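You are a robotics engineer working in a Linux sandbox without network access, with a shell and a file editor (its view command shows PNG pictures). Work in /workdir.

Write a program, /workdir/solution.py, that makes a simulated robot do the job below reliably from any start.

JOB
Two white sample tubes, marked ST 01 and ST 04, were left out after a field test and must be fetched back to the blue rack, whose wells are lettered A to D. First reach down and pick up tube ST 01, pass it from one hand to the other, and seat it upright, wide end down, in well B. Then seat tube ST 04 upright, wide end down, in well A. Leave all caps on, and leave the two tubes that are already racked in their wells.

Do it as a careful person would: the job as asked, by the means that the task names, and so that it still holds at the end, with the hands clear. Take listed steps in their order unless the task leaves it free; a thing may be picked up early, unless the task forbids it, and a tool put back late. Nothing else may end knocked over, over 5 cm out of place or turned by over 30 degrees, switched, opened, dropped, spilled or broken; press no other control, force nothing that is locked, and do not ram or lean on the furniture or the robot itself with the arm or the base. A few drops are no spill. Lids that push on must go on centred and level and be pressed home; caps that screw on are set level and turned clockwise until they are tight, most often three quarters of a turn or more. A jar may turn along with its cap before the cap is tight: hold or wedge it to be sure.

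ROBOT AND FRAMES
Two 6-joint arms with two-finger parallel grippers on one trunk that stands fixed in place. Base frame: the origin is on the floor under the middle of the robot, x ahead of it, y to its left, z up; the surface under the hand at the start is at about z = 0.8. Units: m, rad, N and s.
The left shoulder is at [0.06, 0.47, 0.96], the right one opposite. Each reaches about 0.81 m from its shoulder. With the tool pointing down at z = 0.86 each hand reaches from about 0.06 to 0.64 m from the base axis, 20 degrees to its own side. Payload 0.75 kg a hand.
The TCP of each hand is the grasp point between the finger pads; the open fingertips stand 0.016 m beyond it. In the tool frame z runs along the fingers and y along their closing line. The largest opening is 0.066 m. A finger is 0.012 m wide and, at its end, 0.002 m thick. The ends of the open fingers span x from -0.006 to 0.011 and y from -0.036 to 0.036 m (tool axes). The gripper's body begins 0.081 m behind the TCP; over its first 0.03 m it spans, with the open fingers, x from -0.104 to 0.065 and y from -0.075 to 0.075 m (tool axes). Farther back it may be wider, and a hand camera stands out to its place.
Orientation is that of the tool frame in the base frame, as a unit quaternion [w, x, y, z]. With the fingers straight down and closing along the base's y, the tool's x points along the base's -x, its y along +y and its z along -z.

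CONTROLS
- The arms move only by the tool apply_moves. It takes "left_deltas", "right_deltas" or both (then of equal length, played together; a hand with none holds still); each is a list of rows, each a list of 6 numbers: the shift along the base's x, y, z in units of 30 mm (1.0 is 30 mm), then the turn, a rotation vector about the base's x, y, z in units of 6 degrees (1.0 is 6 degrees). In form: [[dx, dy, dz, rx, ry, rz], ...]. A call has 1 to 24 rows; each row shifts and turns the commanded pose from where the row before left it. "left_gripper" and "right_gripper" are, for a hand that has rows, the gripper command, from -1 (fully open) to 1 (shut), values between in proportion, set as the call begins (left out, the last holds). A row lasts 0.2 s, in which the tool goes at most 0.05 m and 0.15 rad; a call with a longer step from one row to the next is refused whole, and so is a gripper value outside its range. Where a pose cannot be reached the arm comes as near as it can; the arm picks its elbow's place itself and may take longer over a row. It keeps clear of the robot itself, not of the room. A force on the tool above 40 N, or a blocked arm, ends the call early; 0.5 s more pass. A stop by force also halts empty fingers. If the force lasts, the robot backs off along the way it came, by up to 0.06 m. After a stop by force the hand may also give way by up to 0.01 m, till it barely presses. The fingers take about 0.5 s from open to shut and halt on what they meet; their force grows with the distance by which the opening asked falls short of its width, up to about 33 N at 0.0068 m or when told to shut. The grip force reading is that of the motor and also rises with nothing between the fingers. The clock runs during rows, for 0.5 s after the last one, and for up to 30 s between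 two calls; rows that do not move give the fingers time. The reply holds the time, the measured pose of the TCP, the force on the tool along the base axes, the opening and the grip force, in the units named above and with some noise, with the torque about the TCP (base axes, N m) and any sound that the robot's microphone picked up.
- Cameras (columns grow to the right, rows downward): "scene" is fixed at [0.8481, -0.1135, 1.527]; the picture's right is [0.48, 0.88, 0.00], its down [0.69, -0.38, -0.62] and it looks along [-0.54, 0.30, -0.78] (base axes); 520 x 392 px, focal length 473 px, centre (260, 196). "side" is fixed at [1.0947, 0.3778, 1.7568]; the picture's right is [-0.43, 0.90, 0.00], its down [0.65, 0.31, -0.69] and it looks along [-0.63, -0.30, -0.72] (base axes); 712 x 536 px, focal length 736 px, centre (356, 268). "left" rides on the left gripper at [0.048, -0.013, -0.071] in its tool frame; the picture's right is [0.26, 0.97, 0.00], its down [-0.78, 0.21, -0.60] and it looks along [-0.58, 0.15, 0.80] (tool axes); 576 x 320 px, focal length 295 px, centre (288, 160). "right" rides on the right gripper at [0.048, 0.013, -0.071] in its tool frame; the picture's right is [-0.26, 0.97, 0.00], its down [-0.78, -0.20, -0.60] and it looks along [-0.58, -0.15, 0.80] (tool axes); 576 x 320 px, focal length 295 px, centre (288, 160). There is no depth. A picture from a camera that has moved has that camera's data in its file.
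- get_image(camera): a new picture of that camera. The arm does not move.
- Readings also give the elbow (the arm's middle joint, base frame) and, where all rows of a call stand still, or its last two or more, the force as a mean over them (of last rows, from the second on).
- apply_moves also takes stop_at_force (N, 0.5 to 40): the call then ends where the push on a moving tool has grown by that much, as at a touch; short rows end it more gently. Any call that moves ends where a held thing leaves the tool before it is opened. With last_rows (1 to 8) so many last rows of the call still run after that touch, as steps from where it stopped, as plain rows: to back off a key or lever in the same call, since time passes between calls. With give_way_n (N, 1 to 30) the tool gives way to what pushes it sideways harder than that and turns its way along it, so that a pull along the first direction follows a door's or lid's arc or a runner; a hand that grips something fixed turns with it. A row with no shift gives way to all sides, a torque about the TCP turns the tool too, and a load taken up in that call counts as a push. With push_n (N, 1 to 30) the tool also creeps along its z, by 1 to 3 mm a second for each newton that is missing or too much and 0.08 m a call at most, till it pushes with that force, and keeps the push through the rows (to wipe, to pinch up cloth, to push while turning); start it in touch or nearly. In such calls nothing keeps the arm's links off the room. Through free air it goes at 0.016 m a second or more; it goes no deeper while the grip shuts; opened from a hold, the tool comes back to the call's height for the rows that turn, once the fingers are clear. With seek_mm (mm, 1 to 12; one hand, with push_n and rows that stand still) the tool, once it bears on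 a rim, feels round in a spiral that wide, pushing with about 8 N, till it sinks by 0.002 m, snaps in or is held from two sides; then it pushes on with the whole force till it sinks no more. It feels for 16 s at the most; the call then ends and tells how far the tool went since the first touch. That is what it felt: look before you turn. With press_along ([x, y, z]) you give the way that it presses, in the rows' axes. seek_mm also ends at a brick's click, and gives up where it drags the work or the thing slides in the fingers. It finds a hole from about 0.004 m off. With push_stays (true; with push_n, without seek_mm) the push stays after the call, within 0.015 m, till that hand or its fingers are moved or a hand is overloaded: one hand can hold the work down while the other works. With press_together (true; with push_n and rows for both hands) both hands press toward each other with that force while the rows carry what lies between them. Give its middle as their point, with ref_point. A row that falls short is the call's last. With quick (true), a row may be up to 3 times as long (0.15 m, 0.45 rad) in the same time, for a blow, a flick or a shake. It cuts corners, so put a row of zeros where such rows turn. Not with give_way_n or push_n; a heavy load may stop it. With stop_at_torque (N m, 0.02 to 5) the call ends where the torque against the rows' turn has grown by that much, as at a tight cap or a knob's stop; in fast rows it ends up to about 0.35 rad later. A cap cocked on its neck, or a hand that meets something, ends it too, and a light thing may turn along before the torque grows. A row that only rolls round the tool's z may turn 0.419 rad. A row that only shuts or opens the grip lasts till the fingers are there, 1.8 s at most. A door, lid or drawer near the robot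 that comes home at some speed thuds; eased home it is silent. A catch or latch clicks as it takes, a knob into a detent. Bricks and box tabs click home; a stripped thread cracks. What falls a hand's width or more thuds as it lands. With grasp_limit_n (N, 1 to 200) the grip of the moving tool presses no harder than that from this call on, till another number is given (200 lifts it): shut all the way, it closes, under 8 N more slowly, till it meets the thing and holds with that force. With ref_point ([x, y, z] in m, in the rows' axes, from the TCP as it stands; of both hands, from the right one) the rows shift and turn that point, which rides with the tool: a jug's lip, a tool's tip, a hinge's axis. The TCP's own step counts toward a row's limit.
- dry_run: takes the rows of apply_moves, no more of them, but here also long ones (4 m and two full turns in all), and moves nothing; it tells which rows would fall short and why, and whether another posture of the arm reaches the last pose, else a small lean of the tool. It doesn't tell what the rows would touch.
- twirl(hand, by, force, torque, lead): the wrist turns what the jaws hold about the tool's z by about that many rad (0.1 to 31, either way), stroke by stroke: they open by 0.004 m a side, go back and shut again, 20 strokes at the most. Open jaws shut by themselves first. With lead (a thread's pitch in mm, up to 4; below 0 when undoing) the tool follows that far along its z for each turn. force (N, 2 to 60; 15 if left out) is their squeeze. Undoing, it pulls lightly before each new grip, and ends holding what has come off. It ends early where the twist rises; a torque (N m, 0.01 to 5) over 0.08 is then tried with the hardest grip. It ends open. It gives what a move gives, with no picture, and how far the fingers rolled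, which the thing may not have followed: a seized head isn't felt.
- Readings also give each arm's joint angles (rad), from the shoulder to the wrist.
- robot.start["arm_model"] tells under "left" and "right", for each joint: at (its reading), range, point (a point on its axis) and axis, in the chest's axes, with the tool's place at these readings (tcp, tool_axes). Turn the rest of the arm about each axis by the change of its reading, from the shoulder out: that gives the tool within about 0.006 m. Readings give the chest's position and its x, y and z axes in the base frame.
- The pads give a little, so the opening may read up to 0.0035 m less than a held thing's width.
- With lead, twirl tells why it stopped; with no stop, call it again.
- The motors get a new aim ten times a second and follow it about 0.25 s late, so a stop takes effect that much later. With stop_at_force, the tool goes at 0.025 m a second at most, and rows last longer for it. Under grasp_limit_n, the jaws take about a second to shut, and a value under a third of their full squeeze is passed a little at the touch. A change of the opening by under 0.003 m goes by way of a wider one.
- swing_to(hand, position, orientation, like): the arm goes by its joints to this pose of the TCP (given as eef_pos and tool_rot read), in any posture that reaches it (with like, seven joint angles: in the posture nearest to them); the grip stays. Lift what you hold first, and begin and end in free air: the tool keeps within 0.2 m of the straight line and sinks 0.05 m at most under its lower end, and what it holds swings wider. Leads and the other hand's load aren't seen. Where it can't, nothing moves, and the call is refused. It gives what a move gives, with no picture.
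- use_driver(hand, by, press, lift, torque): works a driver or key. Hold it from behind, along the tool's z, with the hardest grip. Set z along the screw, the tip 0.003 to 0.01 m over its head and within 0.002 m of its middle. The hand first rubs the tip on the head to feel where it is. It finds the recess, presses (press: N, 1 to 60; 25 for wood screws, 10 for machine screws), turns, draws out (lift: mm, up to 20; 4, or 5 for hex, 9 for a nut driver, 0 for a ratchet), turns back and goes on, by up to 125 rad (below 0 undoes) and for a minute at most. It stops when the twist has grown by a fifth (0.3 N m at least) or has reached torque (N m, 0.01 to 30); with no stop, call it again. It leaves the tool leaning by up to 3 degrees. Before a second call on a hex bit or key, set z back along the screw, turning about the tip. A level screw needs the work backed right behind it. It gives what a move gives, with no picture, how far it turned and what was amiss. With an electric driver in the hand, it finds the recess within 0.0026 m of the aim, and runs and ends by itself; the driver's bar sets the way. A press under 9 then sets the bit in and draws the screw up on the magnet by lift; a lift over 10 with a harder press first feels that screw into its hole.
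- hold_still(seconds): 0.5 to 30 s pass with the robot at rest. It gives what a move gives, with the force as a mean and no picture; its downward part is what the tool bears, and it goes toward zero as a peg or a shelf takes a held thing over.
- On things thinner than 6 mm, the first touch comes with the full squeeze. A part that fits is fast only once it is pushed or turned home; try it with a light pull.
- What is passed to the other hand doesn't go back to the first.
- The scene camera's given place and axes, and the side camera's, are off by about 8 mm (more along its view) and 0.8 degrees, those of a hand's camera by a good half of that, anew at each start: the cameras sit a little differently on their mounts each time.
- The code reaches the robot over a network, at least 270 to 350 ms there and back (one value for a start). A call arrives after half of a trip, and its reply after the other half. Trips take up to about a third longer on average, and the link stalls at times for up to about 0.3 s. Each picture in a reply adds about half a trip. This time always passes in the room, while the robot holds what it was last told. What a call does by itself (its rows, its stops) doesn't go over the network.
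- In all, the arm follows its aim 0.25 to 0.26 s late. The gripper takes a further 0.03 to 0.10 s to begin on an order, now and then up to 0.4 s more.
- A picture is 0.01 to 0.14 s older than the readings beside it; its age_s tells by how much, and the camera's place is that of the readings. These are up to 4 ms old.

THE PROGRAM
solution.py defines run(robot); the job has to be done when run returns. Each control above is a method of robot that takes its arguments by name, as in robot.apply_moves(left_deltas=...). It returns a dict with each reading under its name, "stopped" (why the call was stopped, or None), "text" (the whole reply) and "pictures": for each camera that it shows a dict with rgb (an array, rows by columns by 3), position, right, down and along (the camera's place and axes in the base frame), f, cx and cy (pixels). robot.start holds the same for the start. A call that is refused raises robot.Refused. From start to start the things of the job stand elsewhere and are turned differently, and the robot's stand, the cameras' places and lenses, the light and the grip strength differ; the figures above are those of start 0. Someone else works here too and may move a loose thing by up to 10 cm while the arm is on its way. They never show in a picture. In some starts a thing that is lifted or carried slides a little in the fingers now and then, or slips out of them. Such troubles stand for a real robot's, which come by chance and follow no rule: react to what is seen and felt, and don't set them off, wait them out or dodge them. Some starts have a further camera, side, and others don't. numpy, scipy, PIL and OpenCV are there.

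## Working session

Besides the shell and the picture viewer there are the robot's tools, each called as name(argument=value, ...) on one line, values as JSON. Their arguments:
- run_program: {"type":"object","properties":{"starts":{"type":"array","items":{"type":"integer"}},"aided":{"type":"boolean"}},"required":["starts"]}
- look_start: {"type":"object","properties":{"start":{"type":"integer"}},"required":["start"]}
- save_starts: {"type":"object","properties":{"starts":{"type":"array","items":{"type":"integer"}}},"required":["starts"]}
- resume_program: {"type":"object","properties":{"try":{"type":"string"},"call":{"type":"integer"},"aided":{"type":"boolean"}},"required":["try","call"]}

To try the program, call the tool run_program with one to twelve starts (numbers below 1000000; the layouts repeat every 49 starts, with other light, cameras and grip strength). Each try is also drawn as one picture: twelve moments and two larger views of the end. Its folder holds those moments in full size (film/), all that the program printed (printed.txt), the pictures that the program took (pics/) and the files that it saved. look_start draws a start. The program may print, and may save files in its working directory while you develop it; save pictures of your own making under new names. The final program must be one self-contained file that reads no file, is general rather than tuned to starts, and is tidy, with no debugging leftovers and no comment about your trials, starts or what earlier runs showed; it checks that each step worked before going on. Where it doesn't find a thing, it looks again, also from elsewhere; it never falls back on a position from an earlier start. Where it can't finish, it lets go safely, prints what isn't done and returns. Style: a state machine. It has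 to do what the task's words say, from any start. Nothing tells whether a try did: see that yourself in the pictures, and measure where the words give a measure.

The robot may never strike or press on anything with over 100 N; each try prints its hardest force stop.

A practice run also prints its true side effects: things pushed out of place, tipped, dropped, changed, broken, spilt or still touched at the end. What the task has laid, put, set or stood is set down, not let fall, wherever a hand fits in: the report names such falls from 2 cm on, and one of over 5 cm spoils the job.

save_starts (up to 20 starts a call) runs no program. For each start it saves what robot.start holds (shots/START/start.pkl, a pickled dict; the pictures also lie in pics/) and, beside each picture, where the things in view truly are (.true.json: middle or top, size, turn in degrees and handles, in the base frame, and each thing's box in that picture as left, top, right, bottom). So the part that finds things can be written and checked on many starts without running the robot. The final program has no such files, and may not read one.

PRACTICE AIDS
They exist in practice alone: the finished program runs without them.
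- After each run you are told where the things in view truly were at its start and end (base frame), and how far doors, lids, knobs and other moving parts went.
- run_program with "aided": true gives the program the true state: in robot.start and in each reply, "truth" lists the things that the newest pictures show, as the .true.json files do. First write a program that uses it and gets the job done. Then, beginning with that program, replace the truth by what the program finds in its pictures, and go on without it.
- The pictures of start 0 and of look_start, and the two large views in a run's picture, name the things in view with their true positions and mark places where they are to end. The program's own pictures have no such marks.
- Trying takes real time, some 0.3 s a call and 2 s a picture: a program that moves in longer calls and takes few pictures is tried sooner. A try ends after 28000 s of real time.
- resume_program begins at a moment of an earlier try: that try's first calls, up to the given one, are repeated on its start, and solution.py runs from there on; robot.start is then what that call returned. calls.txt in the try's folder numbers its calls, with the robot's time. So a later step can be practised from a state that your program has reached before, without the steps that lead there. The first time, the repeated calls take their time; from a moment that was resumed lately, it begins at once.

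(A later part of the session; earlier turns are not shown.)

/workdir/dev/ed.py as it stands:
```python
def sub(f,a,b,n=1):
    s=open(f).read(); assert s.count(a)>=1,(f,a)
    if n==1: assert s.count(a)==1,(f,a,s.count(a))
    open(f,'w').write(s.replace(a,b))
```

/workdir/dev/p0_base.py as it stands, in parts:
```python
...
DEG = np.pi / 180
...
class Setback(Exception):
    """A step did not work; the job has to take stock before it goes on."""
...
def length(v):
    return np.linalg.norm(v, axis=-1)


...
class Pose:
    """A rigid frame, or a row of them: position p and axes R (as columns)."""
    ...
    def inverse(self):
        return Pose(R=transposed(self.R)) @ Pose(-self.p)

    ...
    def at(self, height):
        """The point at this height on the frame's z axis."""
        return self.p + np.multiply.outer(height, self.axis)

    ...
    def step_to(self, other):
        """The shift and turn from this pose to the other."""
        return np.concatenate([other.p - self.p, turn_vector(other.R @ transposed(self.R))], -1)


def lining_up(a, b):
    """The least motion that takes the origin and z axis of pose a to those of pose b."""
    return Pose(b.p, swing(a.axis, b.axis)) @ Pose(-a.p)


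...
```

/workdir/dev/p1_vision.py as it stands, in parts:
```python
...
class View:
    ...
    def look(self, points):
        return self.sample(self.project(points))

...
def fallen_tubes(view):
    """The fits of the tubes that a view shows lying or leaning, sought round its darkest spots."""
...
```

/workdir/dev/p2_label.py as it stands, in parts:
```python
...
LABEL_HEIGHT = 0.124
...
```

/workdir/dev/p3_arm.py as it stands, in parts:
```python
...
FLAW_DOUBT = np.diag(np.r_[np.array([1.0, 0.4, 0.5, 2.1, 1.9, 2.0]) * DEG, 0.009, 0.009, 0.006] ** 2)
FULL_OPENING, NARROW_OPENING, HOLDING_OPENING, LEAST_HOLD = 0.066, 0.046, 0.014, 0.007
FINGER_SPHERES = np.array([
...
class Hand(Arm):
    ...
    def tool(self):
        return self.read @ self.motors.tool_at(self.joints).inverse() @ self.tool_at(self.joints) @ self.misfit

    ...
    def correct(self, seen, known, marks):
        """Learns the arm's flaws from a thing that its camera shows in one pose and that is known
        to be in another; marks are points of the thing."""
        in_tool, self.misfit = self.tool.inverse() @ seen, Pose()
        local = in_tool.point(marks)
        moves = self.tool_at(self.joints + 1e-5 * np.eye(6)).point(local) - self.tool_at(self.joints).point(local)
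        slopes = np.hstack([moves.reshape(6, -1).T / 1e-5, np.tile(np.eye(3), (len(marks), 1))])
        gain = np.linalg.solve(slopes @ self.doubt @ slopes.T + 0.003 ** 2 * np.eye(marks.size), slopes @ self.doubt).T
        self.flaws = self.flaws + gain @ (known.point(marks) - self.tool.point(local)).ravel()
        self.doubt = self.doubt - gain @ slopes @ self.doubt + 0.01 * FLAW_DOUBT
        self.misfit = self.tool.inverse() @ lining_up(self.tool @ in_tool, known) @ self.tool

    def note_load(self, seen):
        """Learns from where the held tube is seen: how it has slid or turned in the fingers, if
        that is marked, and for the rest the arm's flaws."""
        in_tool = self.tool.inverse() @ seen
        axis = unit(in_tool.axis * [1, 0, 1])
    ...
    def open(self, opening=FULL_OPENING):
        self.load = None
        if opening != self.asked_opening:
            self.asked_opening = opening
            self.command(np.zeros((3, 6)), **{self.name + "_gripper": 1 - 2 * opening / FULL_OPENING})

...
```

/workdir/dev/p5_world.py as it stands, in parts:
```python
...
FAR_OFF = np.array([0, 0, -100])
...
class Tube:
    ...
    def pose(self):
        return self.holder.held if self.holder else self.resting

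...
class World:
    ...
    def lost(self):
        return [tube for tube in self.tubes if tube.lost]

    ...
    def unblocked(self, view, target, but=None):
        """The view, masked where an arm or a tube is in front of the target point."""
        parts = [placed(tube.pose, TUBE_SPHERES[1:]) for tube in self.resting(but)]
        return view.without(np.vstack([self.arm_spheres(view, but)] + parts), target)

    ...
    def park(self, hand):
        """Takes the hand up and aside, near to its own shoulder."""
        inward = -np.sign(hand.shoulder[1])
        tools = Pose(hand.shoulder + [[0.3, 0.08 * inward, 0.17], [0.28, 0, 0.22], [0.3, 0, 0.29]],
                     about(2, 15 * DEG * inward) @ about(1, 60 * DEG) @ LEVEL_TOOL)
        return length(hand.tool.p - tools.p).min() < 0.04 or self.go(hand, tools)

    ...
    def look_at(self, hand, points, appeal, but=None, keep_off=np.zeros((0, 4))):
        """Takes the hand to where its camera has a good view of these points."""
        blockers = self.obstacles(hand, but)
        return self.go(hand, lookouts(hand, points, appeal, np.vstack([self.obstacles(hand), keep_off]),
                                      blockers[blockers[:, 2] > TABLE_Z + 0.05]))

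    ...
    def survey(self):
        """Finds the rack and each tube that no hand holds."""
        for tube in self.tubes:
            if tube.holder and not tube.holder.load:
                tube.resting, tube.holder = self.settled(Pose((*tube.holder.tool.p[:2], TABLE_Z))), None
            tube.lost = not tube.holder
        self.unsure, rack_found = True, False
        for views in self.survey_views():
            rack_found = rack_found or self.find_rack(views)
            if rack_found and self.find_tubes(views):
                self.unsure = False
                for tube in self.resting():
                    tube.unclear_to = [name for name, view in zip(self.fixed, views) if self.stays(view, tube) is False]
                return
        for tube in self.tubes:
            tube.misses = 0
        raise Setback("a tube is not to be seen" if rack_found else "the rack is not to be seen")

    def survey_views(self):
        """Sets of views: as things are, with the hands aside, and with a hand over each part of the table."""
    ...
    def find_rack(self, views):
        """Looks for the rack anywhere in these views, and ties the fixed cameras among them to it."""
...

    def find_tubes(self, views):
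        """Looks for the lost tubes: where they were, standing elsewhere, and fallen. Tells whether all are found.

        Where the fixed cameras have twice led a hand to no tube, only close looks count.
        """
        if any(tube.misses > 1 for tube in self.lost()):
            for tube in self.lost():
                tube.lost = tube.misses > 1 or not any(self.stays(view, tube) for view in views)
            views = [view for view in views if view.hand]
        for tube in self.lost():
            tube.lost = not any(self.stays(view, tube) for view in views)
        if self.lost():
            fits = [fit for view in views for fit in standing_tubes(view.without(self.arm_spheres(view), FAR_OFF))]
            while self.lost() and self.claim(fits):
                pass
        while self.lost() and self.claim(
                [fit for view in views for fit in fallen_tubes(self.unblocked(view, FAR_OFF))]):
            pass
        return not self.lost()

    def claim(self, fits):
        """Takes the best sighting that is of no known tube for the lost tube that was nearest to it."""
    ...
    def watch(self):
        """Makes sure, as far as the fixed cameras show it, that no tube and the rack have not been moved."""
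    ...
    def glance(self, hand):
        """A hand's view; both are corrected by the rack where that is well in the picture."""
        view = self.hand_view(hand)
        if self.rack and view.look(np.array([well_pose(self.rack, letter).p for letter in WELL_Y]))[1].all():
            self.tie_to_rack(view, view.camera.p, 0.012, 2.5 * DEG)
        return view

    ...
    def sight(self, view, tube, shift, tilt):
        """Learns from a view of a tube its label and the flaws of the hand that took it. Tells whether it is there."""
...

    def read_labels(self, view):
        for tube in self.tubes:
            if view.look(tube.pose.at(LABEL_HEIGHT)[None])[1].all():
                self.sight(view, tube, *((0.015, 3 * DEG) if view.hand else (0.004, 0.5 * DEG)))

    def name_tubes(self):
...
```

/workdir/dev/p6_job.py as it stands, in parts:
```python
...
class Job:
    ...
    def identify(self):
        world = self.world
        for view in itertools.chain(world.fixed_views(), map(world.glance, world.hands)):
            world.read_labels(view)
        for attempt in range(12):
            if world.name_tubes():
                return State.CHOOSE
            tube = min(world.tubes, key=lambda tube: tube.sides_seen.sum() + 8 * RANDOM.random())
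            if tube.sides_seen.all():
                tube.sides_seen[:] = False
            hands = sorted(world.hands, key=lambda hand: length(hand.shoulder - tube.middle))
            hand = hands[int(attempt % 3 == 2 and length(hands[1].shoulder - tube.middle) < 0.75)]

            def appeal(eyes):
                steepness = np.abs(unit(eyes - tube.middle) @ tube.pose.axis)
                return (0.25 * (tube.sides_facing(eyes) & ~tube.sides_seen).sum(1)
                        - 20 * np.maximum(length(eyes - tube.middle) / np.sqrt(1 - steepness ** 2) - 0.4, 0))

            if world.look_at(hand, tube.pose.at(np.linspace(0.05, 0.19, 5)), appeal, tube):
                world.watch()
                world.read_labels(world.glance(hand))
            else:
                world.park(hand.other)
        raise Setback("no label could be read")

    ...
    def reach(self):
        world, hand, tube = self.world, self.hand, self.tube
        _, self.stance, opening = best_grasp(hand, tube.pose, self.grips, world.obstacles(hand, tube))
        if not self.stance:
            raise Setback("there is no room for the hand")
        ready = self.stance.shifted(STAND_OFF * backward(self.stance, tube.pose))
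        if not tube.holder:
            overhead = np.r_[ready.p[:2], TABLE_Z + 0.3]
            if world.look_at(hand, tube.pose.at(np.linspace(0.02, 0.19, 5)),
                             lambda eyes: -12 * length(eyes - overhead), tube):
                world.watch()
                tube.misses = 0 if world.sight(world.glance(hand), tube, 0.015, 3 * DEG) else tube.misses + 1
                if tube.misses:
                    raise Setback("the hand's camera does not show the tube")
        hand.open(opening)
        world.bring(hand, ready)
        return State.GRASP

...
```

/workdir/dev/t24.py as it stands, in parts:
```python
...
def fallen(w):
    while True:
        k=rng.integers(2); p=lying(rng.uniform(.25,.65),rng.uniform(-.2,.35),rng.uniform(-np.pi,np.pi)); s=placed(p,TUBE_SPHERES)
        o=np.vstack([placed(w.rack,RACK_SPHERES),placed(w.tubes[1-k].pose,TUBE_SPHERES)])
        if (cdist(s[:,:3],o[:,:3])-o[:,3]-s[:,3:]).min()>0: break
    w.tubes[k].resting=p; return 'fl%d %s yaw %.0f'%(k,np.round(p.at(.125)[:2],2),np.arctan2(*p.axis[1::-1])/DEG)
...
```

```bash
cd /workdir; ls runs | tail -8; grep -v "track\|rack \|error\|label\|glided" runs/020_start9/log.txt | cut -c1-230 | head -90
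```

```text
019_start1
019_start10
019_start5
019_start8
020_start2
020_start4
020_start6
020_start9
   0.0 #0 == SURVEY None None
   0.0 #1   truth new [([0.533, 0.168, 0.895], 0), ([0.397, 0.129, 0.895], 0), ([0.534, -0.148, 0.903], 0), ([0.534, -0.214, 0.903], 0), ([0.53, -0.115, 0.819], 0)]
   0.0 #1   stays None None [   0.    0. -100.] cam [ 0.85 -0.22  1.46]
   0.0 #1   stays None None [   0.    0. -100.] cam [ 0.85 -0.22  1.46]
   0.0 #1   route left 2 cpu 0.0 q [14.9, -27.5, 108.1, 0.1, 69.4, -0.1] p [0.36 0.39 1.13]
   9.4 #3   arrived left miss [1.9, 1.4, -1.1] dq [-0.4, -0.0, 0.4, 0.2, -0.6, -0.5]
   9.4 #3   route right 2 cpu 0.0 q [14.9, -27.5, 108.1, 0.1, 69.4, -0.1] p [ 0.36 -0.39  1.13]
  13.7 #6   arrived right miss [0.9, -1.7, -0.4] dq [-0.3, -0.3, 0.5, -0.1, -0.6, -0.3]
  13.7 #7   stays None None [   0.    0. -100.] cam [ 0.85 -0.22  1.46]
  13.7 #7   stock [ 0.526 -0.109  0.8  ] [(None, [0.412, 0.309, 0.87], [0.64, -0.76, -0.12]), (None, [0.432, 0.103, 0.824], [-0.77, 0.6, 0.21])] [([0.533, 0.168, 0.895], 0), ([0.397, 0.129, 0.895], 0)]
  13.7 #7 == IDENTIFY None None
  13.7 #10   route left 2 cpu 0.0 q [36.2, -14.4, 113.3, -0.1, 70.5, -26.2] p [0.316 0.284 1.023]
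  22.2 #11   arrived left miss [0.2, -0.3, -3.5] dq [0.1, 0.5, 0.1, -0.1, 0.1, -0.2]
  22.2 #13   route left 2 cpu 0.0 q [38.7, 3.1, 104.0, -1.5, 62.1, -0.4] p [0.375 0.228 0.976]
  26.4 #14   arrived left miss [4.1, -2.4, 3.1] dq [-0.0, 0.3, -0.7, -0.2, -0.3, 0.3]
  28.7 #16   arrived left miss [3.8, -4.2, 2.2] dq [0.2, 0.4, -0.7, -0.1, -0.5, 0.3]
  28.7 #18   route right 2 cpu 0.0 q [67.1, 8.3, 85.1, 0.7, 60.4, 1.0] p [ 0.249 -0.018  1.051]
  35.8 #19   arrived right miss [-1.2, 3.6, 3.6] dq [0.3, -0.1, -0.3, 0.1, -0.6, 0.1]
  35.8 #21   route left 2 cpu 0.0 q [44.3, 1.0, 107.0, -1.8, 79.1, -4.3] p [0.296 0.251 0.971]
  40.5 #23   arrived left miss [0.6, -0.2, 0.8] dq [0.0, -0.0, -0.1, -0.1, -0.1, -0.2]
  40.5 #25   route left 2 cpu 0.0 q [37.4, 5.4, 100.7, -4.4, 67.9, -4.9] p [0.384 0.245 0.975]
  45.1 #27   arrived left miss [4.9, -0.4, 2.4] dq [-0.2, 0.1, -0.5, -0.3, -0.4, -0.1]
  45.1 #29   route right 2 cpu 0.0 q [65.9, 6.7, 90.8, 4.7, 51.3, 7.3] p [ 0.251 -0.012  1.042]
  48.5 #30   arrived right miss [0.2, -0.1, 1.1] dq [-0.0, -0.4, 0.5, -0.1, -0.5, 0.1]
  48.5 #32   route left 2 cpu 0.0 q [47.9, 8.0, 92.7, -1.5, 91.1, 2.2] p [0.301 0.214 1.   ]
  52.6 #33   arrived left miss [1.3, -2.9, 3.5] dq [0.2, 0.2, -0.9, 0.1, 0.4, 0.0]
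  52.6 #35   route left 2 cpu 0.0 q [38.3, 8.1, 92.8, -1.1, 79.1, -1.6] p [0.373 0.232 0.995]
  57.3 #37   arrived left miss [3.1, -2.1, 3.0] dq [-0.1, -0.1, -0.4, 0.1, -0.5, 0.1]
  57.3 #39   route left 2 cpu 0.0 q [38.8, 2.9, 88.9, -3.8, 73.9, -7.7] p [0.388 0.226 0.986]
  62.0 #41   arrived left miss [3.9, -3.4, 4.6] dq [0.1, 0.2, -0.9, -0.1, -0.4, -0.0]
  62.0 #43   route left 2 cpu 0.0 q [40.5, 4.9, 85.4, -11.9, 82.6, 2.5] p [0.376 0.242 0.972]
  65.9 #45   arrived left miss [1.6, -2.4, 2.8] dq [0.2, 0.2, -0.8, -0.2, 0.2, 0.2]
  65.9 #47   route left 2 cpu 0.0 q [37.3, 1.9, 85.4, -9.0, 85.5, -0.6] p [0.374 0.262 0.993]
  69.6 #49   arrived left miss [1.9, -0.3, 3.7] dq [-0.1, -0.0, -0.5, 0.1, 0.0, -0.1]
  69.6 #51   route right 2 cpu 0.0 q [69.8, 9.6, 91.9, -3.9, 55.7, -0.3] p [ 0.237 -0.023  1.002]
  73.2 #52   arrived right miss [-1.4, 0.9, -2.4] dq [0.3, 0.3, -0.2, -0.2, 0.3, -0.2]
  73.2 #54 == DRAW_BACK None None
  80.4 #56 == SURVEY None None
  80.4 #57   stock [ 0.526 -0.109  0.8  ] [(None, [0.412, 0.309, 0.87], [0.64, -0.76, -0.12]), (None, [0.432, 0.103, 0.824], [-0.77, 0.6, 0.21])] [([0.533, 0.168, 0.895], 0), ([0.397, 0.129, 0.895], 0)]
  80.4 #57 == IDENTIFY None None
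  80.4 #60   route left 2 cpu 0.0 q [42.5, 13.6, 62.9, -9.6, 101.0, 0.9] p [0.377 0.209 1.024]
  87.3 #61   arrived left miss [-0.4, -1.9, 1.6] dq [0.3, -0.2, 0.0, -0.1, -0.4, 0.5]
  87.3 #63   route left 2 cpu 0.0 q [43.1, 21.1, 61.6, 0.2, 117.7, -9.5] p [0.323 0.212 0.982]
  91.1 #64   arrived left miss [0.1, -2.7, 2.2] dq [0.1, 0.0, -0.5, 0.4, -0.1, -0.0]
  91.1 #66   route left 2 cpu 0.0 q [41.8, 20.7, 55.2, -13.8, 104.4, -0.5] p [0.408 0.21  1.007]
  95.3 #67   arrived left miss [4.2, -1.1, 5.2] dq [-0.1, -0.0, -0.7, -0.2, -0.7, 0.3]
  95.3 #69   route left 2 cpu 0.0 q [40.1, 17.3, 60.9, -12.8, 98.8, 8.9] p [0.413 0.219 1.006]
  98.6 #70   arrived left miss [1.1, 0.5, -0.5] dq [-0.1, -0.1, 0.3, 0.0, -0.3, 0.4]
  98.6 #72   route left 2 cpu 0.0 q [39.0, 15.2, 65.8, 0.1, 114.9, -0.7] p [0.335 0.24  1.004]
 102.5 #73   arrived left miss [-1.4, 1.3, 1.3] dq [-0.1, -0.4, 0.3, 0.1, 0.2, -0.1]
 102.5 #75   route right 2 cpu 0.0 q [67.9, 20.3, 69.8, -0.2, 77.5, 9.4] p [ 0.249 -0.004  1.025]
 106.3 #76   arrived right miss [0.3, 2.8, 3.7] dq [0.1, 0.2, -1.0, 0.0, 0.5, 0.3]
 106.3 #78   route left 2 cpu 0.0 q [36.7, 13.3, 65.9, 1.5, 116.7, 11.4] p [0.335 0.255 1.019]
 110.2 #79   arrived left miss [-0.7, 1.3, 2.6] dq [-0.0, -0.4, 0.2, -0.0, 0.1, 0.1]
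 110.2 #81   route left 2 cpu 0.0 q [35.9, 13.3, 57.3, -11.0, 111.3, 5.1] p [0.395 0.268 1.054]
 114.0 #82   arrived left miss [2.9, -1.3, 4.8] dq [-0.0, -0.0, -0.9, -0.0, -0.3, -0.1]
 114.0 #84   route right 2 cpu 0.0 q [65.4, 26.2, 62.9, 3.8, 76.2, -1.3] p [0.272 0.024 1.015]
 117.1 #85   arrived right miss [1.1, 4.6, 4.7] dq [0.1, 0.1, -1.0, 0.2, -0.2, -0.0]
 117.1 #87   route left 2 cpu 0.0 q [36.9, 18.6, 64.2, -9.8, 108.2, -3.4] p [0.391 0.256 0.978]
 121.6 #89   arrived left miss [0.2, 0.6, -1.6] dq [-0.1, -0.1, 0.5, 0.1, -0.5, -0.2]
 121.6 #91   route left 2 cpu 0.0 q [36.7, 17.2, 61.6, -11.3, 104.6, -7.1] p [0.41  0.25  1.002]
 126.0 #93   arrived left miss [1.7, 0.8, 3.9] dq [-0.1, -0.7, 0.2, -0.1, -0.7, 0.0]
 126.0 #95   route right 2 cpu 0.0 q [65.1, 24.7, 69.8, 2.3, 80.3, -1.8] p [ 0.262 -0.016  0.986]
 129.2 #96   arrived right miss [1.0, -0.8, 5.2] dq [-0.1, -0.4, -0.2, -0.1, 0.4, -0.1]
 129.2 #98 == DRAW_BACK None None
 136.9 #100 == SURVEY None None
 136.9 #101   stock [ 0.526 -0.109  0.8  ] [(None, [0.412, 0.309, 0.87], [0.64, -0.76, -0.12]), (None, [0.432, 0.103, 0.824], [-0.77, 0.6, 0.21])] [([0.533, 0.168, 0.895], 0), ([0.397, 0.129, 0.895], 0)]
 136.9 #101 == IDENTIFY None None
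 136.9 #104   route left 2 cpu 0.0 q [51.3, 12.9, 70.5, -5.8, 115.3, 4.6] p [0.27  0.213 0.996]
 145.0 #105   arrived left miss [-1.0, -2.8, 2.0] dq [0.3, 0.1, -0.5, 0.1, 0.1, 0.1]
 145.0 #107   route left 2 cpu 0.0 q [54.1, 7.5, 76.1, -10.9, 100.8, 14.0] p [0.282 0.193 0.999]
 148.6 #108   arrived left miss [0.4, 0.2, 1.0] dq [0.2, -0.4, 0.4, -0.4, -0.5, 0.1]
 148.6 #110   route right 2 cpu 0.0 q [53.4, 13.6, 79.9, 18.9, 60.2, -15.9] p [ 0.298 -0.028  1.057]
 152.7 #111   arrived right miss [1.6, 0.8, 2.2] dq [-0.2, -0.1, -0.0, 0.5, -0.4, -0.3]
 152.7 #113   route left 2 cpu 0.0 q [55.0, 4.5, 78.4, -6.7, 109.5, -10.6] p [0.24  0.217 1.011]
 157.1 #114   arrived left miss [-1.4, 1.3, 1.5] dq [0.0, -0.3, 0.2, 0.1, 0.1, -0.2]
 157.1 #116   route left 2 cpu 0.0 q [56.9, 3.1, 74.5, -11.7, 109.6, -2.0] p [0.248 0.213 1.039]
 160.3 #117   arrived left miss [1.1, -1.1, 4.4] dq [0.0, -0.2, -0.6, -0.2, 0.1, 0.0]
 160.3 #119   route right 2 cpu 0.0 q [56.1, 16.4, 81.2, 12.6, 54.9, -45.7] p [ 0.302 -0.015  1.024]
 165.3 #120   arrived right miss [-0.4, 1.8, -1.8] dq [0.1, 0.2, 0.1, 0.3, -0.2, -0.5]
 165.3 #122   route left 2 cpu 0.0 q [54.5, 12.9, 81.0, -4.2, 89.2, -1.9] p [0.241 0.18  0.99 ]
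 169.2 #123   arrived left miss [0.5, -1.0, -1.3] dq [-0.0, 0.2, 0.0, 0.2, -0.3, 0.2]
 169.2 #125   route left 2 cpu 0.0 q [52.6, 8.5, 78.5, 1.4, 105.2, 0.3] p [0.242 0.199 1.056]
 173.3 #126   arrived left miss [2.5, -0.5, 7.9] dq [-0.3, -0.0, -1.4, 0.1, 0.8, -0.1]
 173.3 #128   route right 2 cpu 0.0 q [56.0, 16.9, 84.4, 4.0, 64.2, -20.6] p [ 0.299 -0.065  0.985]
 177.2 #129   arrived right miss [-0.8, -0.9, 0.2] dq [-0.0, -0.3, 0.4, 0.2, -0.0, 0.2]
 177.2 #131   route left 2 cpu 0.0 q [56.1, 11.9, 84.8, -10.7, 99.7, -0.3] p [0.258 0.208 1.   ]
 181.6 #132   arrived left miss [-0.3, -0.4, -2.6] dq [0.1, -0.0, 0.6, -0.2, -0.7, 0.0]
 181.6 #134   route left 2 cpu 0.0 q [51.6, 11.3, 73.6, 1.3, 115.6, 3.9] p [0.238 0.216 1.067]
 185.1 #135   arrived left miss [1.3, -1.8, 6.3] dq [-0.1, 0.0, -1.2, 0.4, 0.4, 0.2]
```

```bash
cd /workdir; grep -n "STOPPED\|SETBACK\|TEXT\|REFUSED" runs/020_start9/log.txt | cut -c1-220 | head -40; n=$(grep -n "STOPPED" runs/020_start9/log.txt | head -1 | cut -d: -f1); sed -n "$((n-25)),$((n+12))p" runs/020_start9/log.txt | cut -c1-220
```

```text
86:  73.2 #54 !! SETBACK no label could be read
164: 129.2 #98 !! SETBACK no label could be read
249: 189.4 #140 !! SETBACK no label could be read
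328: 248.9 #187 !! SETBACK no label could be read
359: 270.9 #200 !! SETBACK the right arm did not arrive
361: 271.9 #201 TEXT left hand out of reach, approached as far as the arm can: row 1 (row 1: the arm would meet the other arm; short by 0.008 m and 0.017 rad)
362: 274.2 #202 STOPPED stopped in row 7 (left hand): the force on the tool passed its limit at 40 N (the readings are from after the stop); the commanded pose is now the measured one
363: 276.4 #203 TEXT right hand out of reach, approached as far as the arm can: row 7 (row 7: the arm would meet the other arm; short by 0.009 m and 0.0 rad)
364: 277.7 #204 TEXT right hand out of reach, approached as far as the arm can: row 2 (row 2: the arm would meet the other arm; short by 0.01 m and 0.0 rad)
365: 278.9 #205 TEXT right hand out of reach, approached as far as the arm can: row 2 (row 2: the arm would meet the other arm; short by 0.011 m and 0.0 rad)
366: 280.1 #206 TEXT right hand out of reach, approached as far as the arm can: row 2 (row 2: the arm would meet the other arm; short by 0.009 m and 0.0 rad)
367: 281.4 #207 TEXT right hand out of reach, approached as far as the arm can: row 2 (row 2: the arm would meet the other arm; short by 0.01 m and 0.0 rad)
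368: 282.6 #208 TEXT right hand out of reach, approached as far as the arm can: row 2 (row 2: the arm would meet the other arm; short by 0.009 m and 0.0 rad)
386: 282.6 #212 REFUSED swing_to it found no way there; nothing moved [49.7, 13.6, 0.0, 65.3, -2.1, 83.6, 21.0]
387: 291.6 #213 !! SETBACK the left arm did not arrive
389: 293.7 #214 STOPPED stopped in row 6 (left hand): the force on the tool passed its limit at 40 N (the readings are from after the stop) (hand on the other arm); the commanded pose is now the measured one
467: 352.3 #257 !! SETBACK no label could be read
548: 411.9 #301 !! SETBACK no label could be read
636: 484.6 #350 !! SETBACK no label could be read
728: 573.4 #409 !! SETBACK no label could be read
812: 660.3 #468 !! SETBACK no label could be read
907: 729.0 #517 !! SETBACK no label could be read
992: 820.2 #589 !! SETBACK no label could be read
1075: 898.8 #651 !! SETBACK no label could be read
1149: 977.0 #704 !! SETBACK no label could be read
1233:1056.6 #762 !! SETBACK no label could be read
1309:1136.8 #813 !! SETBACK no label could be read
1384:1216.1 #872 !! SETBACK no label could be read
1464:1292.5 #923 !! SETBACK no label could be read
1538:1385.9 #981 !! SETBACK no label could be read
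 255.4 #191   label [0.41 0.31 0.87] None
 255.4 #191   track 166 F ('like 0.99 26/30', [-0.1, 0.1, 0.2], [0.1, 0.1, -0.0])
 255.4 #191   label [0.43 0.1  0.82] None
 255.4 #192   track 167 l None
 255.4 #192   track 168 l None
 255.4 #193   track 169 r None
 255.4 #193   track 170 r None
 255.4 #193   route left 2 cpu 0.0 q [66.2, 18.3, 56.9, -25.5, 109.9, 44.6] p [0.188 0.156 1.006]
 262.5 #194   arrived left miss [-0.7, 1.1, -0.8] dq [0.2, -0.2, 0.5, -0.1, 0.1, 0.3]
 262.5 #196   track 171 l None
 262.5 #196   track 172 l None
 262.5 #196   track 173 l None
 262.5 #196   track 174 l None
 262.5 #196   route left 2 cpu 0.0 q [60.1, 18.5, 58.0, -12.8, 110.9, 62.1] p [0.192 0.168 0.982]
 266.7 #197   arrived left miss [-0.3, 1.6, -2.7] dq [-0.1, -0.2, 0.9, 0.2, -0.2, 0.4]
 266.7 #199   track 175 l None
 266.7 #199   track 176 l ('like 0.48 22/30', [58.4, -47.4, -25.5], [0.6, 2.5, -7.8])
 266.7 #199   label [0.47 0.26 0.86] (None, 0)
 266.7 #199   error left [-181.8, 114.3, -128.0] [-12.8, -14.0, -2.8] misfit [13.3, 47.7, 28.5]
 266.7 #199   track 177 l None
 266.7 #199   track 178 l None
 266.7 #199   route right 2 cpu 0.0 q [66.5, 33.9, 52.8, 0.4, 86.3, -3.1] p [0.249 0.017 1.002]
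 270.9 #200 !! SETBACK the right arm did not arrive
 270.9 #200 == DRAW_BACK None None
 271.9 #201 TEXT left hand out of reach, approached as far as the arm can: row 1 (row 1: the arm would meet the other arm; short by 0.008 m and 0.017 rad)
 274.2 #202 STOPPED stopped in row 7 (left hand): the force on the tool passed its limit at 40 N (the readings are from after the stop); the commanded pose is now the measured one
 276.4 #203 TEXT right hand out of reach, approached as far as the arm can: row 7 (row 7: the arm would meet the other arm; short by 0.009 m and 0.0 rad)
 277.7 #204 TEXT right hand out of reach, approached as far as the arm can: row 2 (row 2: the arm would meet the other arm; short by 0.01 m and 0.0 rad)
 278.9 #205 TEXT right hand out of reach, approached as far as the arm can: row 2 (row 2: the arm would meet the other arm; short by 0.011 m and 0.0 rad)
 280.1 #206 TEXT right hand out of reach, approached as far as the arm can: row 2 (row 2: the arm would meet the other arm; short by 0.009 m and 0.0 rad)
 281.4 #207 TEXT right hand out of reach, approached as far as the arm can: row 2 (row 2: the arm would meet the other arm; short by 0.01 m and 0.0 rad)
 282.6 #208 TEXT right hand out of reach, approached as far as the arm can: row 2 (row 2: the arm would meet the other arm; short by 0.009 m and 0.0 rad)
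 282.6 #208 == SURVEY None None
 282.6 #209   rack F (105, 114, [-0.1, 0.0, -0.1])
 282.6 #209   stock [ 0.526 -0.109  0.8  ] [(None, [0.412, 0.309, 0.87], [0.64, -0.76, -0.12]), (None, [0.432, 0.103, 0.824], [-0.77, 0.6, 0.21])] [([0.533, 0.168, 0.895], 0), ([0.397, 0.129, 0.895], 0)]
 282.6 #209 == IDENTIFY None None
 282.6 #210   track 179 F ('like 1.00 28/38', [-0.0, 0.0, 0.8], [-0.1, -0.1, -0.0])
 282.6 #210   label [0.41 0.31 0.87] None
```

```bash
cd /workdir; python - <<'E'
import glob,re,numpy as np
rows=[]
for f in sorted(glob.glob('runs/01[3-9]_*/log.txt')+glob.glob('runs/020_start[26]/log.txt')):
    mx=[0,0,0]
    for l in open(f):
        m=re.search(r'error (\w+) (\[.*?\]) (\[.*?\]) misfit (\[.*?\])',l)
        if m:
            v=[np.linalg.norm(eval(m.group(i))) for i in (2,3,4)]
            mx=np.maximum(mx,v)
    print(f,np.round(mx,1))
E
```

```text
runs/013_start14/log.txt [24.7  5.6  9.7]
runs/013_start26/log.txt [18.9  8.8  8.3]
runs/013_start27/log.txt [16.   5.5 10.1]
runs/013_start28/log.txt [20.9  8.4 10. ]
runs/013_start29/log.txt [29.8  7.7 12.9]
runs/013_start30/log.txt [15.5  3.  12. ]
runs/013_start31/log.txt [17.2  3.5  7.2]
runs/013_start32/log.txt [16.8  5.1 11.9]
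runs/013_start33/log.txt [32.1  5.8 15.3]
runs/013_start34/log.txt [28.1  5.5  9.6]
runs/014_start35/log.txt [25.6  4.7  7.6]
runs/014_start36/log.txt [22.8  7.3  6.3]
runs/014_start38/log.txt [21.   5.1  9. ]
runs/014_start39/log.txt [18.1  6.1  8.2]
runs/014_start40/log.txt [19.7  4.1  7. ]
runs/014_start42/log.txt [23.5  4.7 18.4]
runs/015_start44/log.txt [40.7  6.   9.8]
runs/015_start45/log.txt [27.9  8.1 19.2]
runs/015_start46/log.txt [24.8  6.1  5.7]
runs/017_start102/log.txt [17.3  7.7 12.4]
runs/017_start23456/log.txt [58.6  6.6 10. ]
runs/017_start5000/log.txt [36.9  7.8  8.5]
runs/017_start999999/log.txt [49.4  7.3 11.3]
runs/018_start3/log.txt [29.4  5.8  3.7]
runs/018_start47/log.txt [17.3  5.2  6.9]
runs/018_start48/log.txt [17.4  7.7 12.4]
runs/018_start7/log.txt [15.5  5.4  5.9]
runs/019_start1/log.txt [16.8  6.2  7.6]
runs/019_start10/log.txt [15.   5.   4.7]
runs/019_start5/log.txt [46.9  6.5 12.6]
runs/019_start8/log.txt [23.7  6.1 12. ]
runs/020_start2/log.txt [28.2  7.1 16.4]
runs/020_start6/log.txt [33.7  8.6 17.7]
```

```bash
cd /workdir; grep -n "error\|==" runs/017_start23456/log.txt | cut -c1-140 | head -70; echo; grep -n "error\|==" runs/017_start999999/log.txt | cut -c1-140 | head -60
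```

```text
1:   0.0 #0 == SURVEY None None
7:   0.0 #1 == IDENTIFY None None
14:   0.0 #3   error left [-39.4, -7.8, 1.8] [-0.2, -1.3, -1.0] misfit [6.5, -0.7, 7.6]
16:   0.0 #4   error right [-32.5, -4.2, 4.9] [-2.9, 0.2, 1.2] misfit [4.6, 2.2, 4.9]
21:   9.8 #7   error left [-40.6, -8.9, 2.4] [-0.7, -1.4, -0.8] misfit [3.9, -2.8, 4.5]
24:   9.8 #7   error left [-45.5, -6.0, 1.0] [-0.6, -2.0, -1.9] misfit [5.3, -2.7, 3.2]
28:  13.7 #10   error left [-41.0, -10.1, 2.8] [-0.6, -1.0, -1.3] misfit [0.1, -2.2, 1.5]
31:  13.7 #10   error left [-40.0, -7.7, 3.3] [-0.9, -1.1, -1.4] misfit [1.1, -0.2, 1.0]
34:  13.7 #10   error left [-44.5, -7.8, -0.4] [-0.5, -1.7, -1.6] misfit [2.3, -2.1, 2.7]
35:  13.7 #10 == CHOOSE None None
38:  22.6 #14 == REACH left ST 01
42:  25.4 #17   error left [-42.9, -5.8, -0.2] [-0.0, -2.2, -1.6] misfit [3.3, 0.9, 1.7]
48:  36.1 #24 == GRASP left ST 01
50:  36.1 #26   error left [-45.0, -8.1, 7.6] [1.2, -0.7, -1.6] misfit [-2.0, -0.3, -1.2]
53:  41.4 #29   error left [-45.9, -8.6, 6.6] [1.3, -0.3, -1.6] misfit [-1.0, -0.1, -0.6]
56:  44.4 #31   error left [-46.5, -8.8, 5.4] [1.1, -1.0, -1.6] misfit [0.1, -0.1, -0.3]
59:  47.6 #32 == LIFT left ST 01
63:  50.0 #34   error left [-45.6, -5.8, 5.1] [0.2, -0.6, -1.4] misfit [0.1, 1.7, -0.0]
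65:  50.0 #34 == PRESENT left ST 01
77:  65.9 #44   error left [-51.2, -8.0, 5.5] [0.5, 0.4, -1.4] misfit [-0.8, -0.7, 1.8]
79:  65.9 #44 == REACH right ST 01
84:  80.0 #53 == GRASP right ST 01
86:  80.0 #54   error right [-49.4, -0.9, -7.0] [-2.9, -2.3, 3.3] misfit [-2.1, 0.5, 0.9]
89:  83.2 #56   error right [-50.1, 0.9, -9.2] [-2.6, -2.6, 3.1] misfit [-0.6, -0.0, 0.5]
92:  87.8 #59   error right [-50.9, 1.2, -10.0] [-2.0, -2.7, 2.9] misfit [-0.1, -0.2, 0.8]
95:  90.8 #60 == LET_GO right ST 01
99:  97.6 #64   error right [-58.2, 4.3, -4.8] [-0.2, 4.0, 3.3] misfit [-4.0, 3.5, 2.8]
101:  97.6 #64 == HOVER right ST 01
112: 112.0 #74   error right [-42.9, 1.4, 2.5] [-5.1, -0.2, 1.0] misfit [1.0, -3.6, 2.3]
118: 118.7 #78 == OBSERVE right ST 01
124: 127.7 #84   error left [-45.3, -8.8, -2.9] [-0.7, -2.2, -0.7] misfit [2.2, -2.0, 2.7]
125: 127.7 #84 == ALIGN right ST 01
127: 127.7 #85   error left [-45.4, -8.7, -3.2] [-0.8, -2.2, -0.7] misfit [2.6, -2.3, 2.1]
132: 127.7 #86   error right [-41.9, 0.9, 6.2] [-6.3, -1.2, 1.5] misfit [-1.5, -3.0, 1.4]
135: 133.4 #89   error left [-45.5, -8.8, -3.0] [-0.7, -2.3, -0.7] misfit [2.5, -2.4, 1.5]
140: 133.4 #90   error right [-41.8, 1.1, 6.7] [-6.1, -1.3, 1.5] misfit [-1.3, -1.9, 0.7]
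143: 139.9 #94   error left [-45.7, -8.9, -2.9] [-0.7, -2.3, -0.6] misfit [2.3, -2.5, 1.2]
148: 139.9 #95   error right [-41.6, 1.0, 7.0] [-6.0, -1.4, 1.6] misfit [-0.9, -1.2, 0.5]
149: 139.9 #95 == LOWER right ST 01
154: 147.0 #99   error left [-46.1, -8.6, -2.5] [-0.7, -2.4, -0.6] misfit [2.2, -2.8, 0.7]
159: 147.0 #100   error right [-41.7, 1.3, 7.0] [-5.5, -1.4, 1.7] misfit [-0.5, -0.8, 0.3]
162: 150.9 #102   error left [-45.9, -8.8, -2.8] [-0.6, -2.3, -0.6] misfit [2.0, -2.6, 0.9]
167: 150.9 #103   error right [-41.8, 1.3, 6.9] [-5.6, -1.4, 1.8] misfit [-0.1, -0.8, 0.3]
168: 150.9 #103 == RELEASE right ST 01
172: 161.5 #109   error left [-45.8, -8.7, -3.0] [-0.8, -2.3, -0.6] misfit [2.2, -2.6, 0.9]
176: 161.5 #110 == CHOOSE right ST 01
180: 172.6 #113 == REACH left ST 04
185: 178.4 #117   error left [-46.3, -7.3, 0.0] [-0.8, -1.8, -1.2] misfit [3.1, 0.1, -1.2]
191: 193.2 #126 == GRASP left ST 04
193: 193.2 #128   error left [-53.2, -6.5, 8.2] [0.9, -0.7, -1.5] misfit [-1.9, -0.3, -0.7]
196: 198.3 #131   error left [-53.4, -7.5, 6.4] [0.3, -1.5, -1.5] misfit [-0.4, -0.2, 0.0]
199: 201.4 #133   error left [-53.7, -7.5, 5.6] [0.0, -2.0, -1.5] misfit [0.0, 0.0, -0.2]
202: 204.3 #134 == LIFT left ST 04
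206: 207.0 #136   error left [-51.8, -5.5, 4.0] [-0.4, -1.4, -1.3] misfit [0.8, 1.2, -0.2]
208: 207.0 #136 == HOVER left ST 04
214: 214.1 #141   error left [-41.9, -1.7, -2.9] [0.7, -0.3, 1.5] misfit [-0.4, 1.7, -1.4]
222: 225.5 #148 == OBSERVE left ST 04
228: 232.5 #152   error right [-39.4, -5.0, 0.2] [-3.5, -0.9, 2.9] misfit [-1.2, -0.8, -0.3]
229: 232.5 #152 == ALIGN left ST 04
231: 232.5 #153   error right [-40.1, -5.4, -0.2] [-3.4, -1.2, 2.9] misfit [-0.0, -0.6, -0.2]
235: 232.5 #154   error left [-53.1, -9.6, 1.0] [0.7, 0.0, -2.4] misfit [-2.3, 1.7, 1.8]
238: 237.1 #156   error right [-40.2, -5.2, 0.5] [-3.5, -1.1, 2.9] misfit [-0.3, -0.6, -0.6]
243: 237.1 #157   error left [-53.6, -9.7, 0.8] [0.5, -0.1, -2.3] misfit [-0.8, 0.7, 1.2]
246: 243.5 #161   error right [-40.1, -5.2, 0.0] [-3.5, -1.2, 2.9] misfit [-0.1, -0.4, -0.1]
251: 243.5 #162   error left [-53.9, -9.3, 1.9] [0.2, -0.2, -2.3] misfit [-1.0, 0.3, 0.5]
252: 243.5 #162 == LOWER left ST 04
257: 250.1 #166   error right [-40.0, -5.4, 0.4] [-3.4, -1.1, 2.9] misfit [-0.2, -0.6, -0.4]
262: 250.1 #167   error left [-53.8, -9.6, 2.4] [0.7, -0.4, -2.3] misfit [-0.8, 0.2, 0.5]
265: 253.9 #169   error right [-39.6, -5.3, 0.3] [-3.4, -1.0, 2.9] misfit [-0.5, -0.8, -0.2]
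270: 253.9 #170   error left [-54.0, -9.4, 2.4] [0.4, -0.2, -2.2] misfit [-0.3, 0.1, 0.3]

1:   0.0 #0 == SURVEY None None
9:   0.0 #1 == IDENTIFY None None
18:  12.5 #10   error left [4.7, 9.0, -0.7] [0.2, 2.6, 1.1] misfit [-3.4, 1.5, -2.2]
24:  18.9 #15   error left [6.2, 15.7, -2.2] [1.3, 2.6, 0.2] misfit [-0.1, 1.5, -0.6]
29:  22.5 #18   error right [7.9, 4.8, -6.8] [0.5, -0.7, -0.2] misfit [1.4, 0.5, 3.5]
32:  22.5 #18   error right [5.5, 12.1, -0.2] [-0.1, 0.2, -1.0] misfit [-2.4, 0.6, -1.2]
33:  22.5 #18 == CHOOSE None None
36:  30.9 #19 == REACH left ST 01
40:  33.7 #22   error left [8.2, 14.9, -1.7] [0.5, 2.6, -0.1] misfit [-2.8, 0.9, -1.0]
45:  44.2 #28 == GRASP left ST 01
47:  44.2 #30   error left [16.1, 16.7, -7.3] [1.6, 2.9, 1.0] misfit [-1.7, 0.4, 1.3]
50:  49.2 #33   error left [16.0, 17.3, -8.2] [1.5, 3.2, 1.0] misfit [-0.8, 0.3, 0.7]
53:  54.2 #36   error left [15.2, 17.3, -8.9] [1.2, 2.5, 1.0] misfit [-0.0, -0.2, 0.1]
56:  57.2 #37 == LIFT left ST 01
60:  59.7 #39   error left [15.0, 16.0, -9.3] [1.5, 3.0, 0.8] misfit [0.1, -0.5, 0.5]
62:  59.7 #39 == PRESENT left ST 01
77:  74.5 #51 == REACH right ST 01
83:  89.4 #60 == GRASP right ST 01
85:  89.4 #61   error right [10.1, 4.6, 9.4] [-7.3, -0.4, -0.3] misfit [-8.5, -0.2, -7.4]
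88:  92.7 #63   error right [9.0, 8.0, 2.4] [-4.7, -0.1, -0.1] misfit [-2.7, 0.1, -2.3]
91:  97.4 #66   error right [8.9, 9.0, 2.6] [-3.1, 0.5, -0.1] misfit [-1.6, 0.1, -1.4]
94: 100.5 #67 == LET_GO right ST 01
97: 107.0 #71   error right [6.9, 10.8, 7.5] [-2.9, -2.3, -0.1] misfit [-4.2, 0.6, -1.2]
99: 107.0 #71 == HOVER right ST 01
111: 118.9 #79 == DRAW_BACK right ST 01
114: 125.4 #81 == SURVEY right ST 01
126: 143.5 #91 == CHOOSE right ST 01
127: 143.5 #91 == HOVER right ST 01
133: 153.1 #94   error right [6.1, 6.6, 4.0] [2.3, 1.3, -1.0] misfit [0.2, 0.1, -0.5]
142: 159.7 #98 == OBSERVE right ST 01
149: 167.4 #102   error left [6.4, -48.7, -2.4] [-0.5, 1.6, -2.6] misfit [-7.0, 1.9, -1.9]
150: 167.4 #102 == ALIGN right ST 01
152: 167.4 #103   error left [6.6, -48.9, -2.5] [-0.5, 1.6, -2.6] misfit [-4.8, 1.8, -1.9]
157: 167.4 #104 == DRAW_BACK right ST 01
160: 177.7 #106 == SURVEY right ST 01
171: 194.0 #111 == CHOOSE right ST 01
172: 194.0 #111 == HOVER right ST 01
178: 205.1 #115   error right [6.7, 6.4, 2.4] [1.9, 2.4, -1.2] misfit [0.2, 0.0, -0.4]
186: 214.0 #120 == OBSERVE right ST 01
202: 235.1 #135 == ALIGN right ST 01
208: 235.1 #137 == DRAW_BACK right ST 01
211: 246.0 #139 == SURVEY right ST 01
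224: 265.1 #145 == CHOOSE right ST 01
225: 265.1 #145 == HOVER right ST 01
231: 276.3 #149   error right [9.5, 8.7, 0.5] [2.1, 2.8, -1.1] misfit [0.2, 0.1, -0.2]
241: 284.9 #155 == OBSERVE right ST 01
245: 290.4 #157   error left [4.9, -40.7, 5.8] [0.5, -0.2, -3.1] misfit [-5.5, 0.9, -3.8]
246: 290.4 #157 == ALIGN right ST 01
253: 290.4 #159 == DRAW_BACK right ST 01
256: 301.4 #161 == SURVEY right ST 01
267: 320.1 #167 == CHOOSE right ST 01
268: 320.1 #167 == HOVER right ST 01
274: 331.1 #171   error right [9.3, 7.9, 3.5] [2.3, 3.0, -1.1] misfit [-0.0, -0.0, -0.5]
287: 342.8 #178 == OBSERVE right ST 01
295: 355.0 #185   error left [12.6, 12.3, 3.8] [-1.0, 1.4, -3.0] misfit [4.4, 4.1, -0.8]
296: 355.0 #185 == ALIGN right ST 01
298: 355.0 #186   error left [13.1, 13.3, 3.9] [-1.1, 1.4, -3.1] misfit [3.7, 3.8, -0.7]
302: 355.0 #187   error right [8.5, 9.0, 4.4] [2.2, 3.0, -1.5] misfit [0.5, 1.2, -1.0]
305: 359.4 #189   error left [13.7, 13.5, 3.5] [-1.1, 1.4, -3.2] misfit [3.2, 3.8, -0.4]
310: 359.4 #190   error right [7.7, 9.1, 4.5] [1.9, 3.0, -1.4] misfit [0.6, 0.9, -1.4]
```

```bash
cd /workdir/dev; python - <<'E'
from ed import sub
sub('p3_arm.py','''        self.misfit = self.tool.inverse() @ lining_up(self.tool @ in_tool, known) @ self.tool

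''','''        self.misfit = self.tool.inverse() @ lining_up(self.tool @ in_tool, known) @ self.tool
        if (length(self.read.step_to(self.tool).reshape(2, 3)) > MOST_ERROR).any():
            self.flaws, self.misfit = np.zeros(9), Pose()
            raise Setback(f"what is seen does not square with the {self.name} arm's readings")

''')
sub('p3_arm.py','''FULL_OPENING, NARROW''','''MOST_ERROR = 0.085, 16 * DEG  # of the tool's readings, as the fixed cameras' frame has it
FULL_OPENING, NARROW''')
sub('p5_world.py','''        for views in self.survey_views():
            rack_found = rack_found or self.find_rack(views)
            if rack_found and self.find_tubes(views):''','''        for attempt, views in enumerate(self.survey_views()):
            rack_found = rack_found or self.find_rack(views)
            if rack_found and self.find_tubes(views, thoroughly=attempt > 0):''')
sub('p5_world.py','''    def find_tubes(self, views):
        """Looks for the lost tubes: where they were, standing elsewhere, and fallen. Tells whether all are found.

        Where the fixed cameras have twice led a hand to no tube, only close looks count.
        """''','''    def find_tubes(self, views, thoroughly):
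        """Looks for the lost tubes where they were and standing elsewhere; thoroughly, also fallen or
        partly hidden. Tells whether all are found.

        Where the fixed cameras have twice led a hand to no tube, only close looks count.
        """''')
sub('p5_world.py','''        while self.lost() and self.claim(
                [fit for view in views for fit in fallen_tubes(self.unblocked(view, FAR_OFF))]):
            pass''','''        while thoroughly and self.lost() and self.claim([
                fit for view in views for search in (standing_tubes, fallen_tubes)
                for fit in search(self.unblocked(view, FAR_OFF))]):
            pass''')
sub('p5_world.py','''    def read_labels(self, view):
        for tube in self.tubes:
            if view.look(tube.pose.at(LABEL_HEIGHT)[None])[1].all():
                self.sight(view, tube, *((0.015, 3 * DEG) if view.hand else (0.004, 0.5 * DEG)))
''','''    def read_labels(self, view, but=None):
        for tube in self.tubes:
            if not (tube.name or tube is but) and view.look(tube.pose.at(LABEL_HEIGHT)[None])[1].all():
                self.sight(view, tube, *((0.015, 3 * DEG) if view.hand else (0.004, 0.5 * DEG)))

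    def inspect(self, hand, tube, appeal):
        """Has a hand look at a resting tube from a place that appeals; tells whether there is such a place."""
        if not self.look_at(hand, tube.pose.at(np.linspace(0.02, 0.19, 5)), appeal, tube):
            return False
        self.watch()
        view = self.glance(hand)
        tube.misses = 0 if self.sight(view, tube, 0.015, 3 * DEG) else tube.misses + 1
        if tube.misses:
            raise Setback("the hand's camera does not show the tube")
        self.read_labels(view, tube)
        return True
''')
sub('p6_job.py','''            if world.look_at(hand, tube.pose.at(np.linspace(0.05, 0.19, 5)), appeal, tube):
                world.watch()
                world.read_labels(world.glance(hand))
            else:
                world.park(hand.other)''','''            if not world.inspect(hand, tube, appeal):
                world.park(hand.other)''')
sub('p6_job.py','''            if world.look_at(hand, tube.pose.at(np.linspace(0.02, 0.19, 5)),
                             lambda eyes: -12 * length(eyes - overhead), tube):
                world.watch()
                tube.misses = 0 if world.sight(world.glance(hand), tube, 0.015, 3 * DEG) else tube.misses + 1
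                if tube.misses:
                    raise Setback("the hand's camera does not show the tube")
''','''            world.inspect(hand, tube, lambda eyes: -12 * length(eyes - overhead))
''')
E
cd /workdir; python - <<'E'
import glob,re
n=0;bad=0
for f in sorted(glob.glob('runs/01[3-9]_*/log.txt')):
    st=None; L=open(f).read().split('\n'); blocks=[]; cur=None
    for l in L:
        m=re.search(r'== (\w+)',l)
        if m: st=m.group(1); cur=None
        if st=='IDENTIFY':
            if 'route' in l: cur=[]; blocks.append(cur)
            elif 'track' in l and cur is not None: cur.append('None' not in l)
    for b in blocks:
        if b:
            n+=1
            if not all(b): print(f,b)
            bad+=not any(b)
print(n,bad)
E
```

```text
35 0
```

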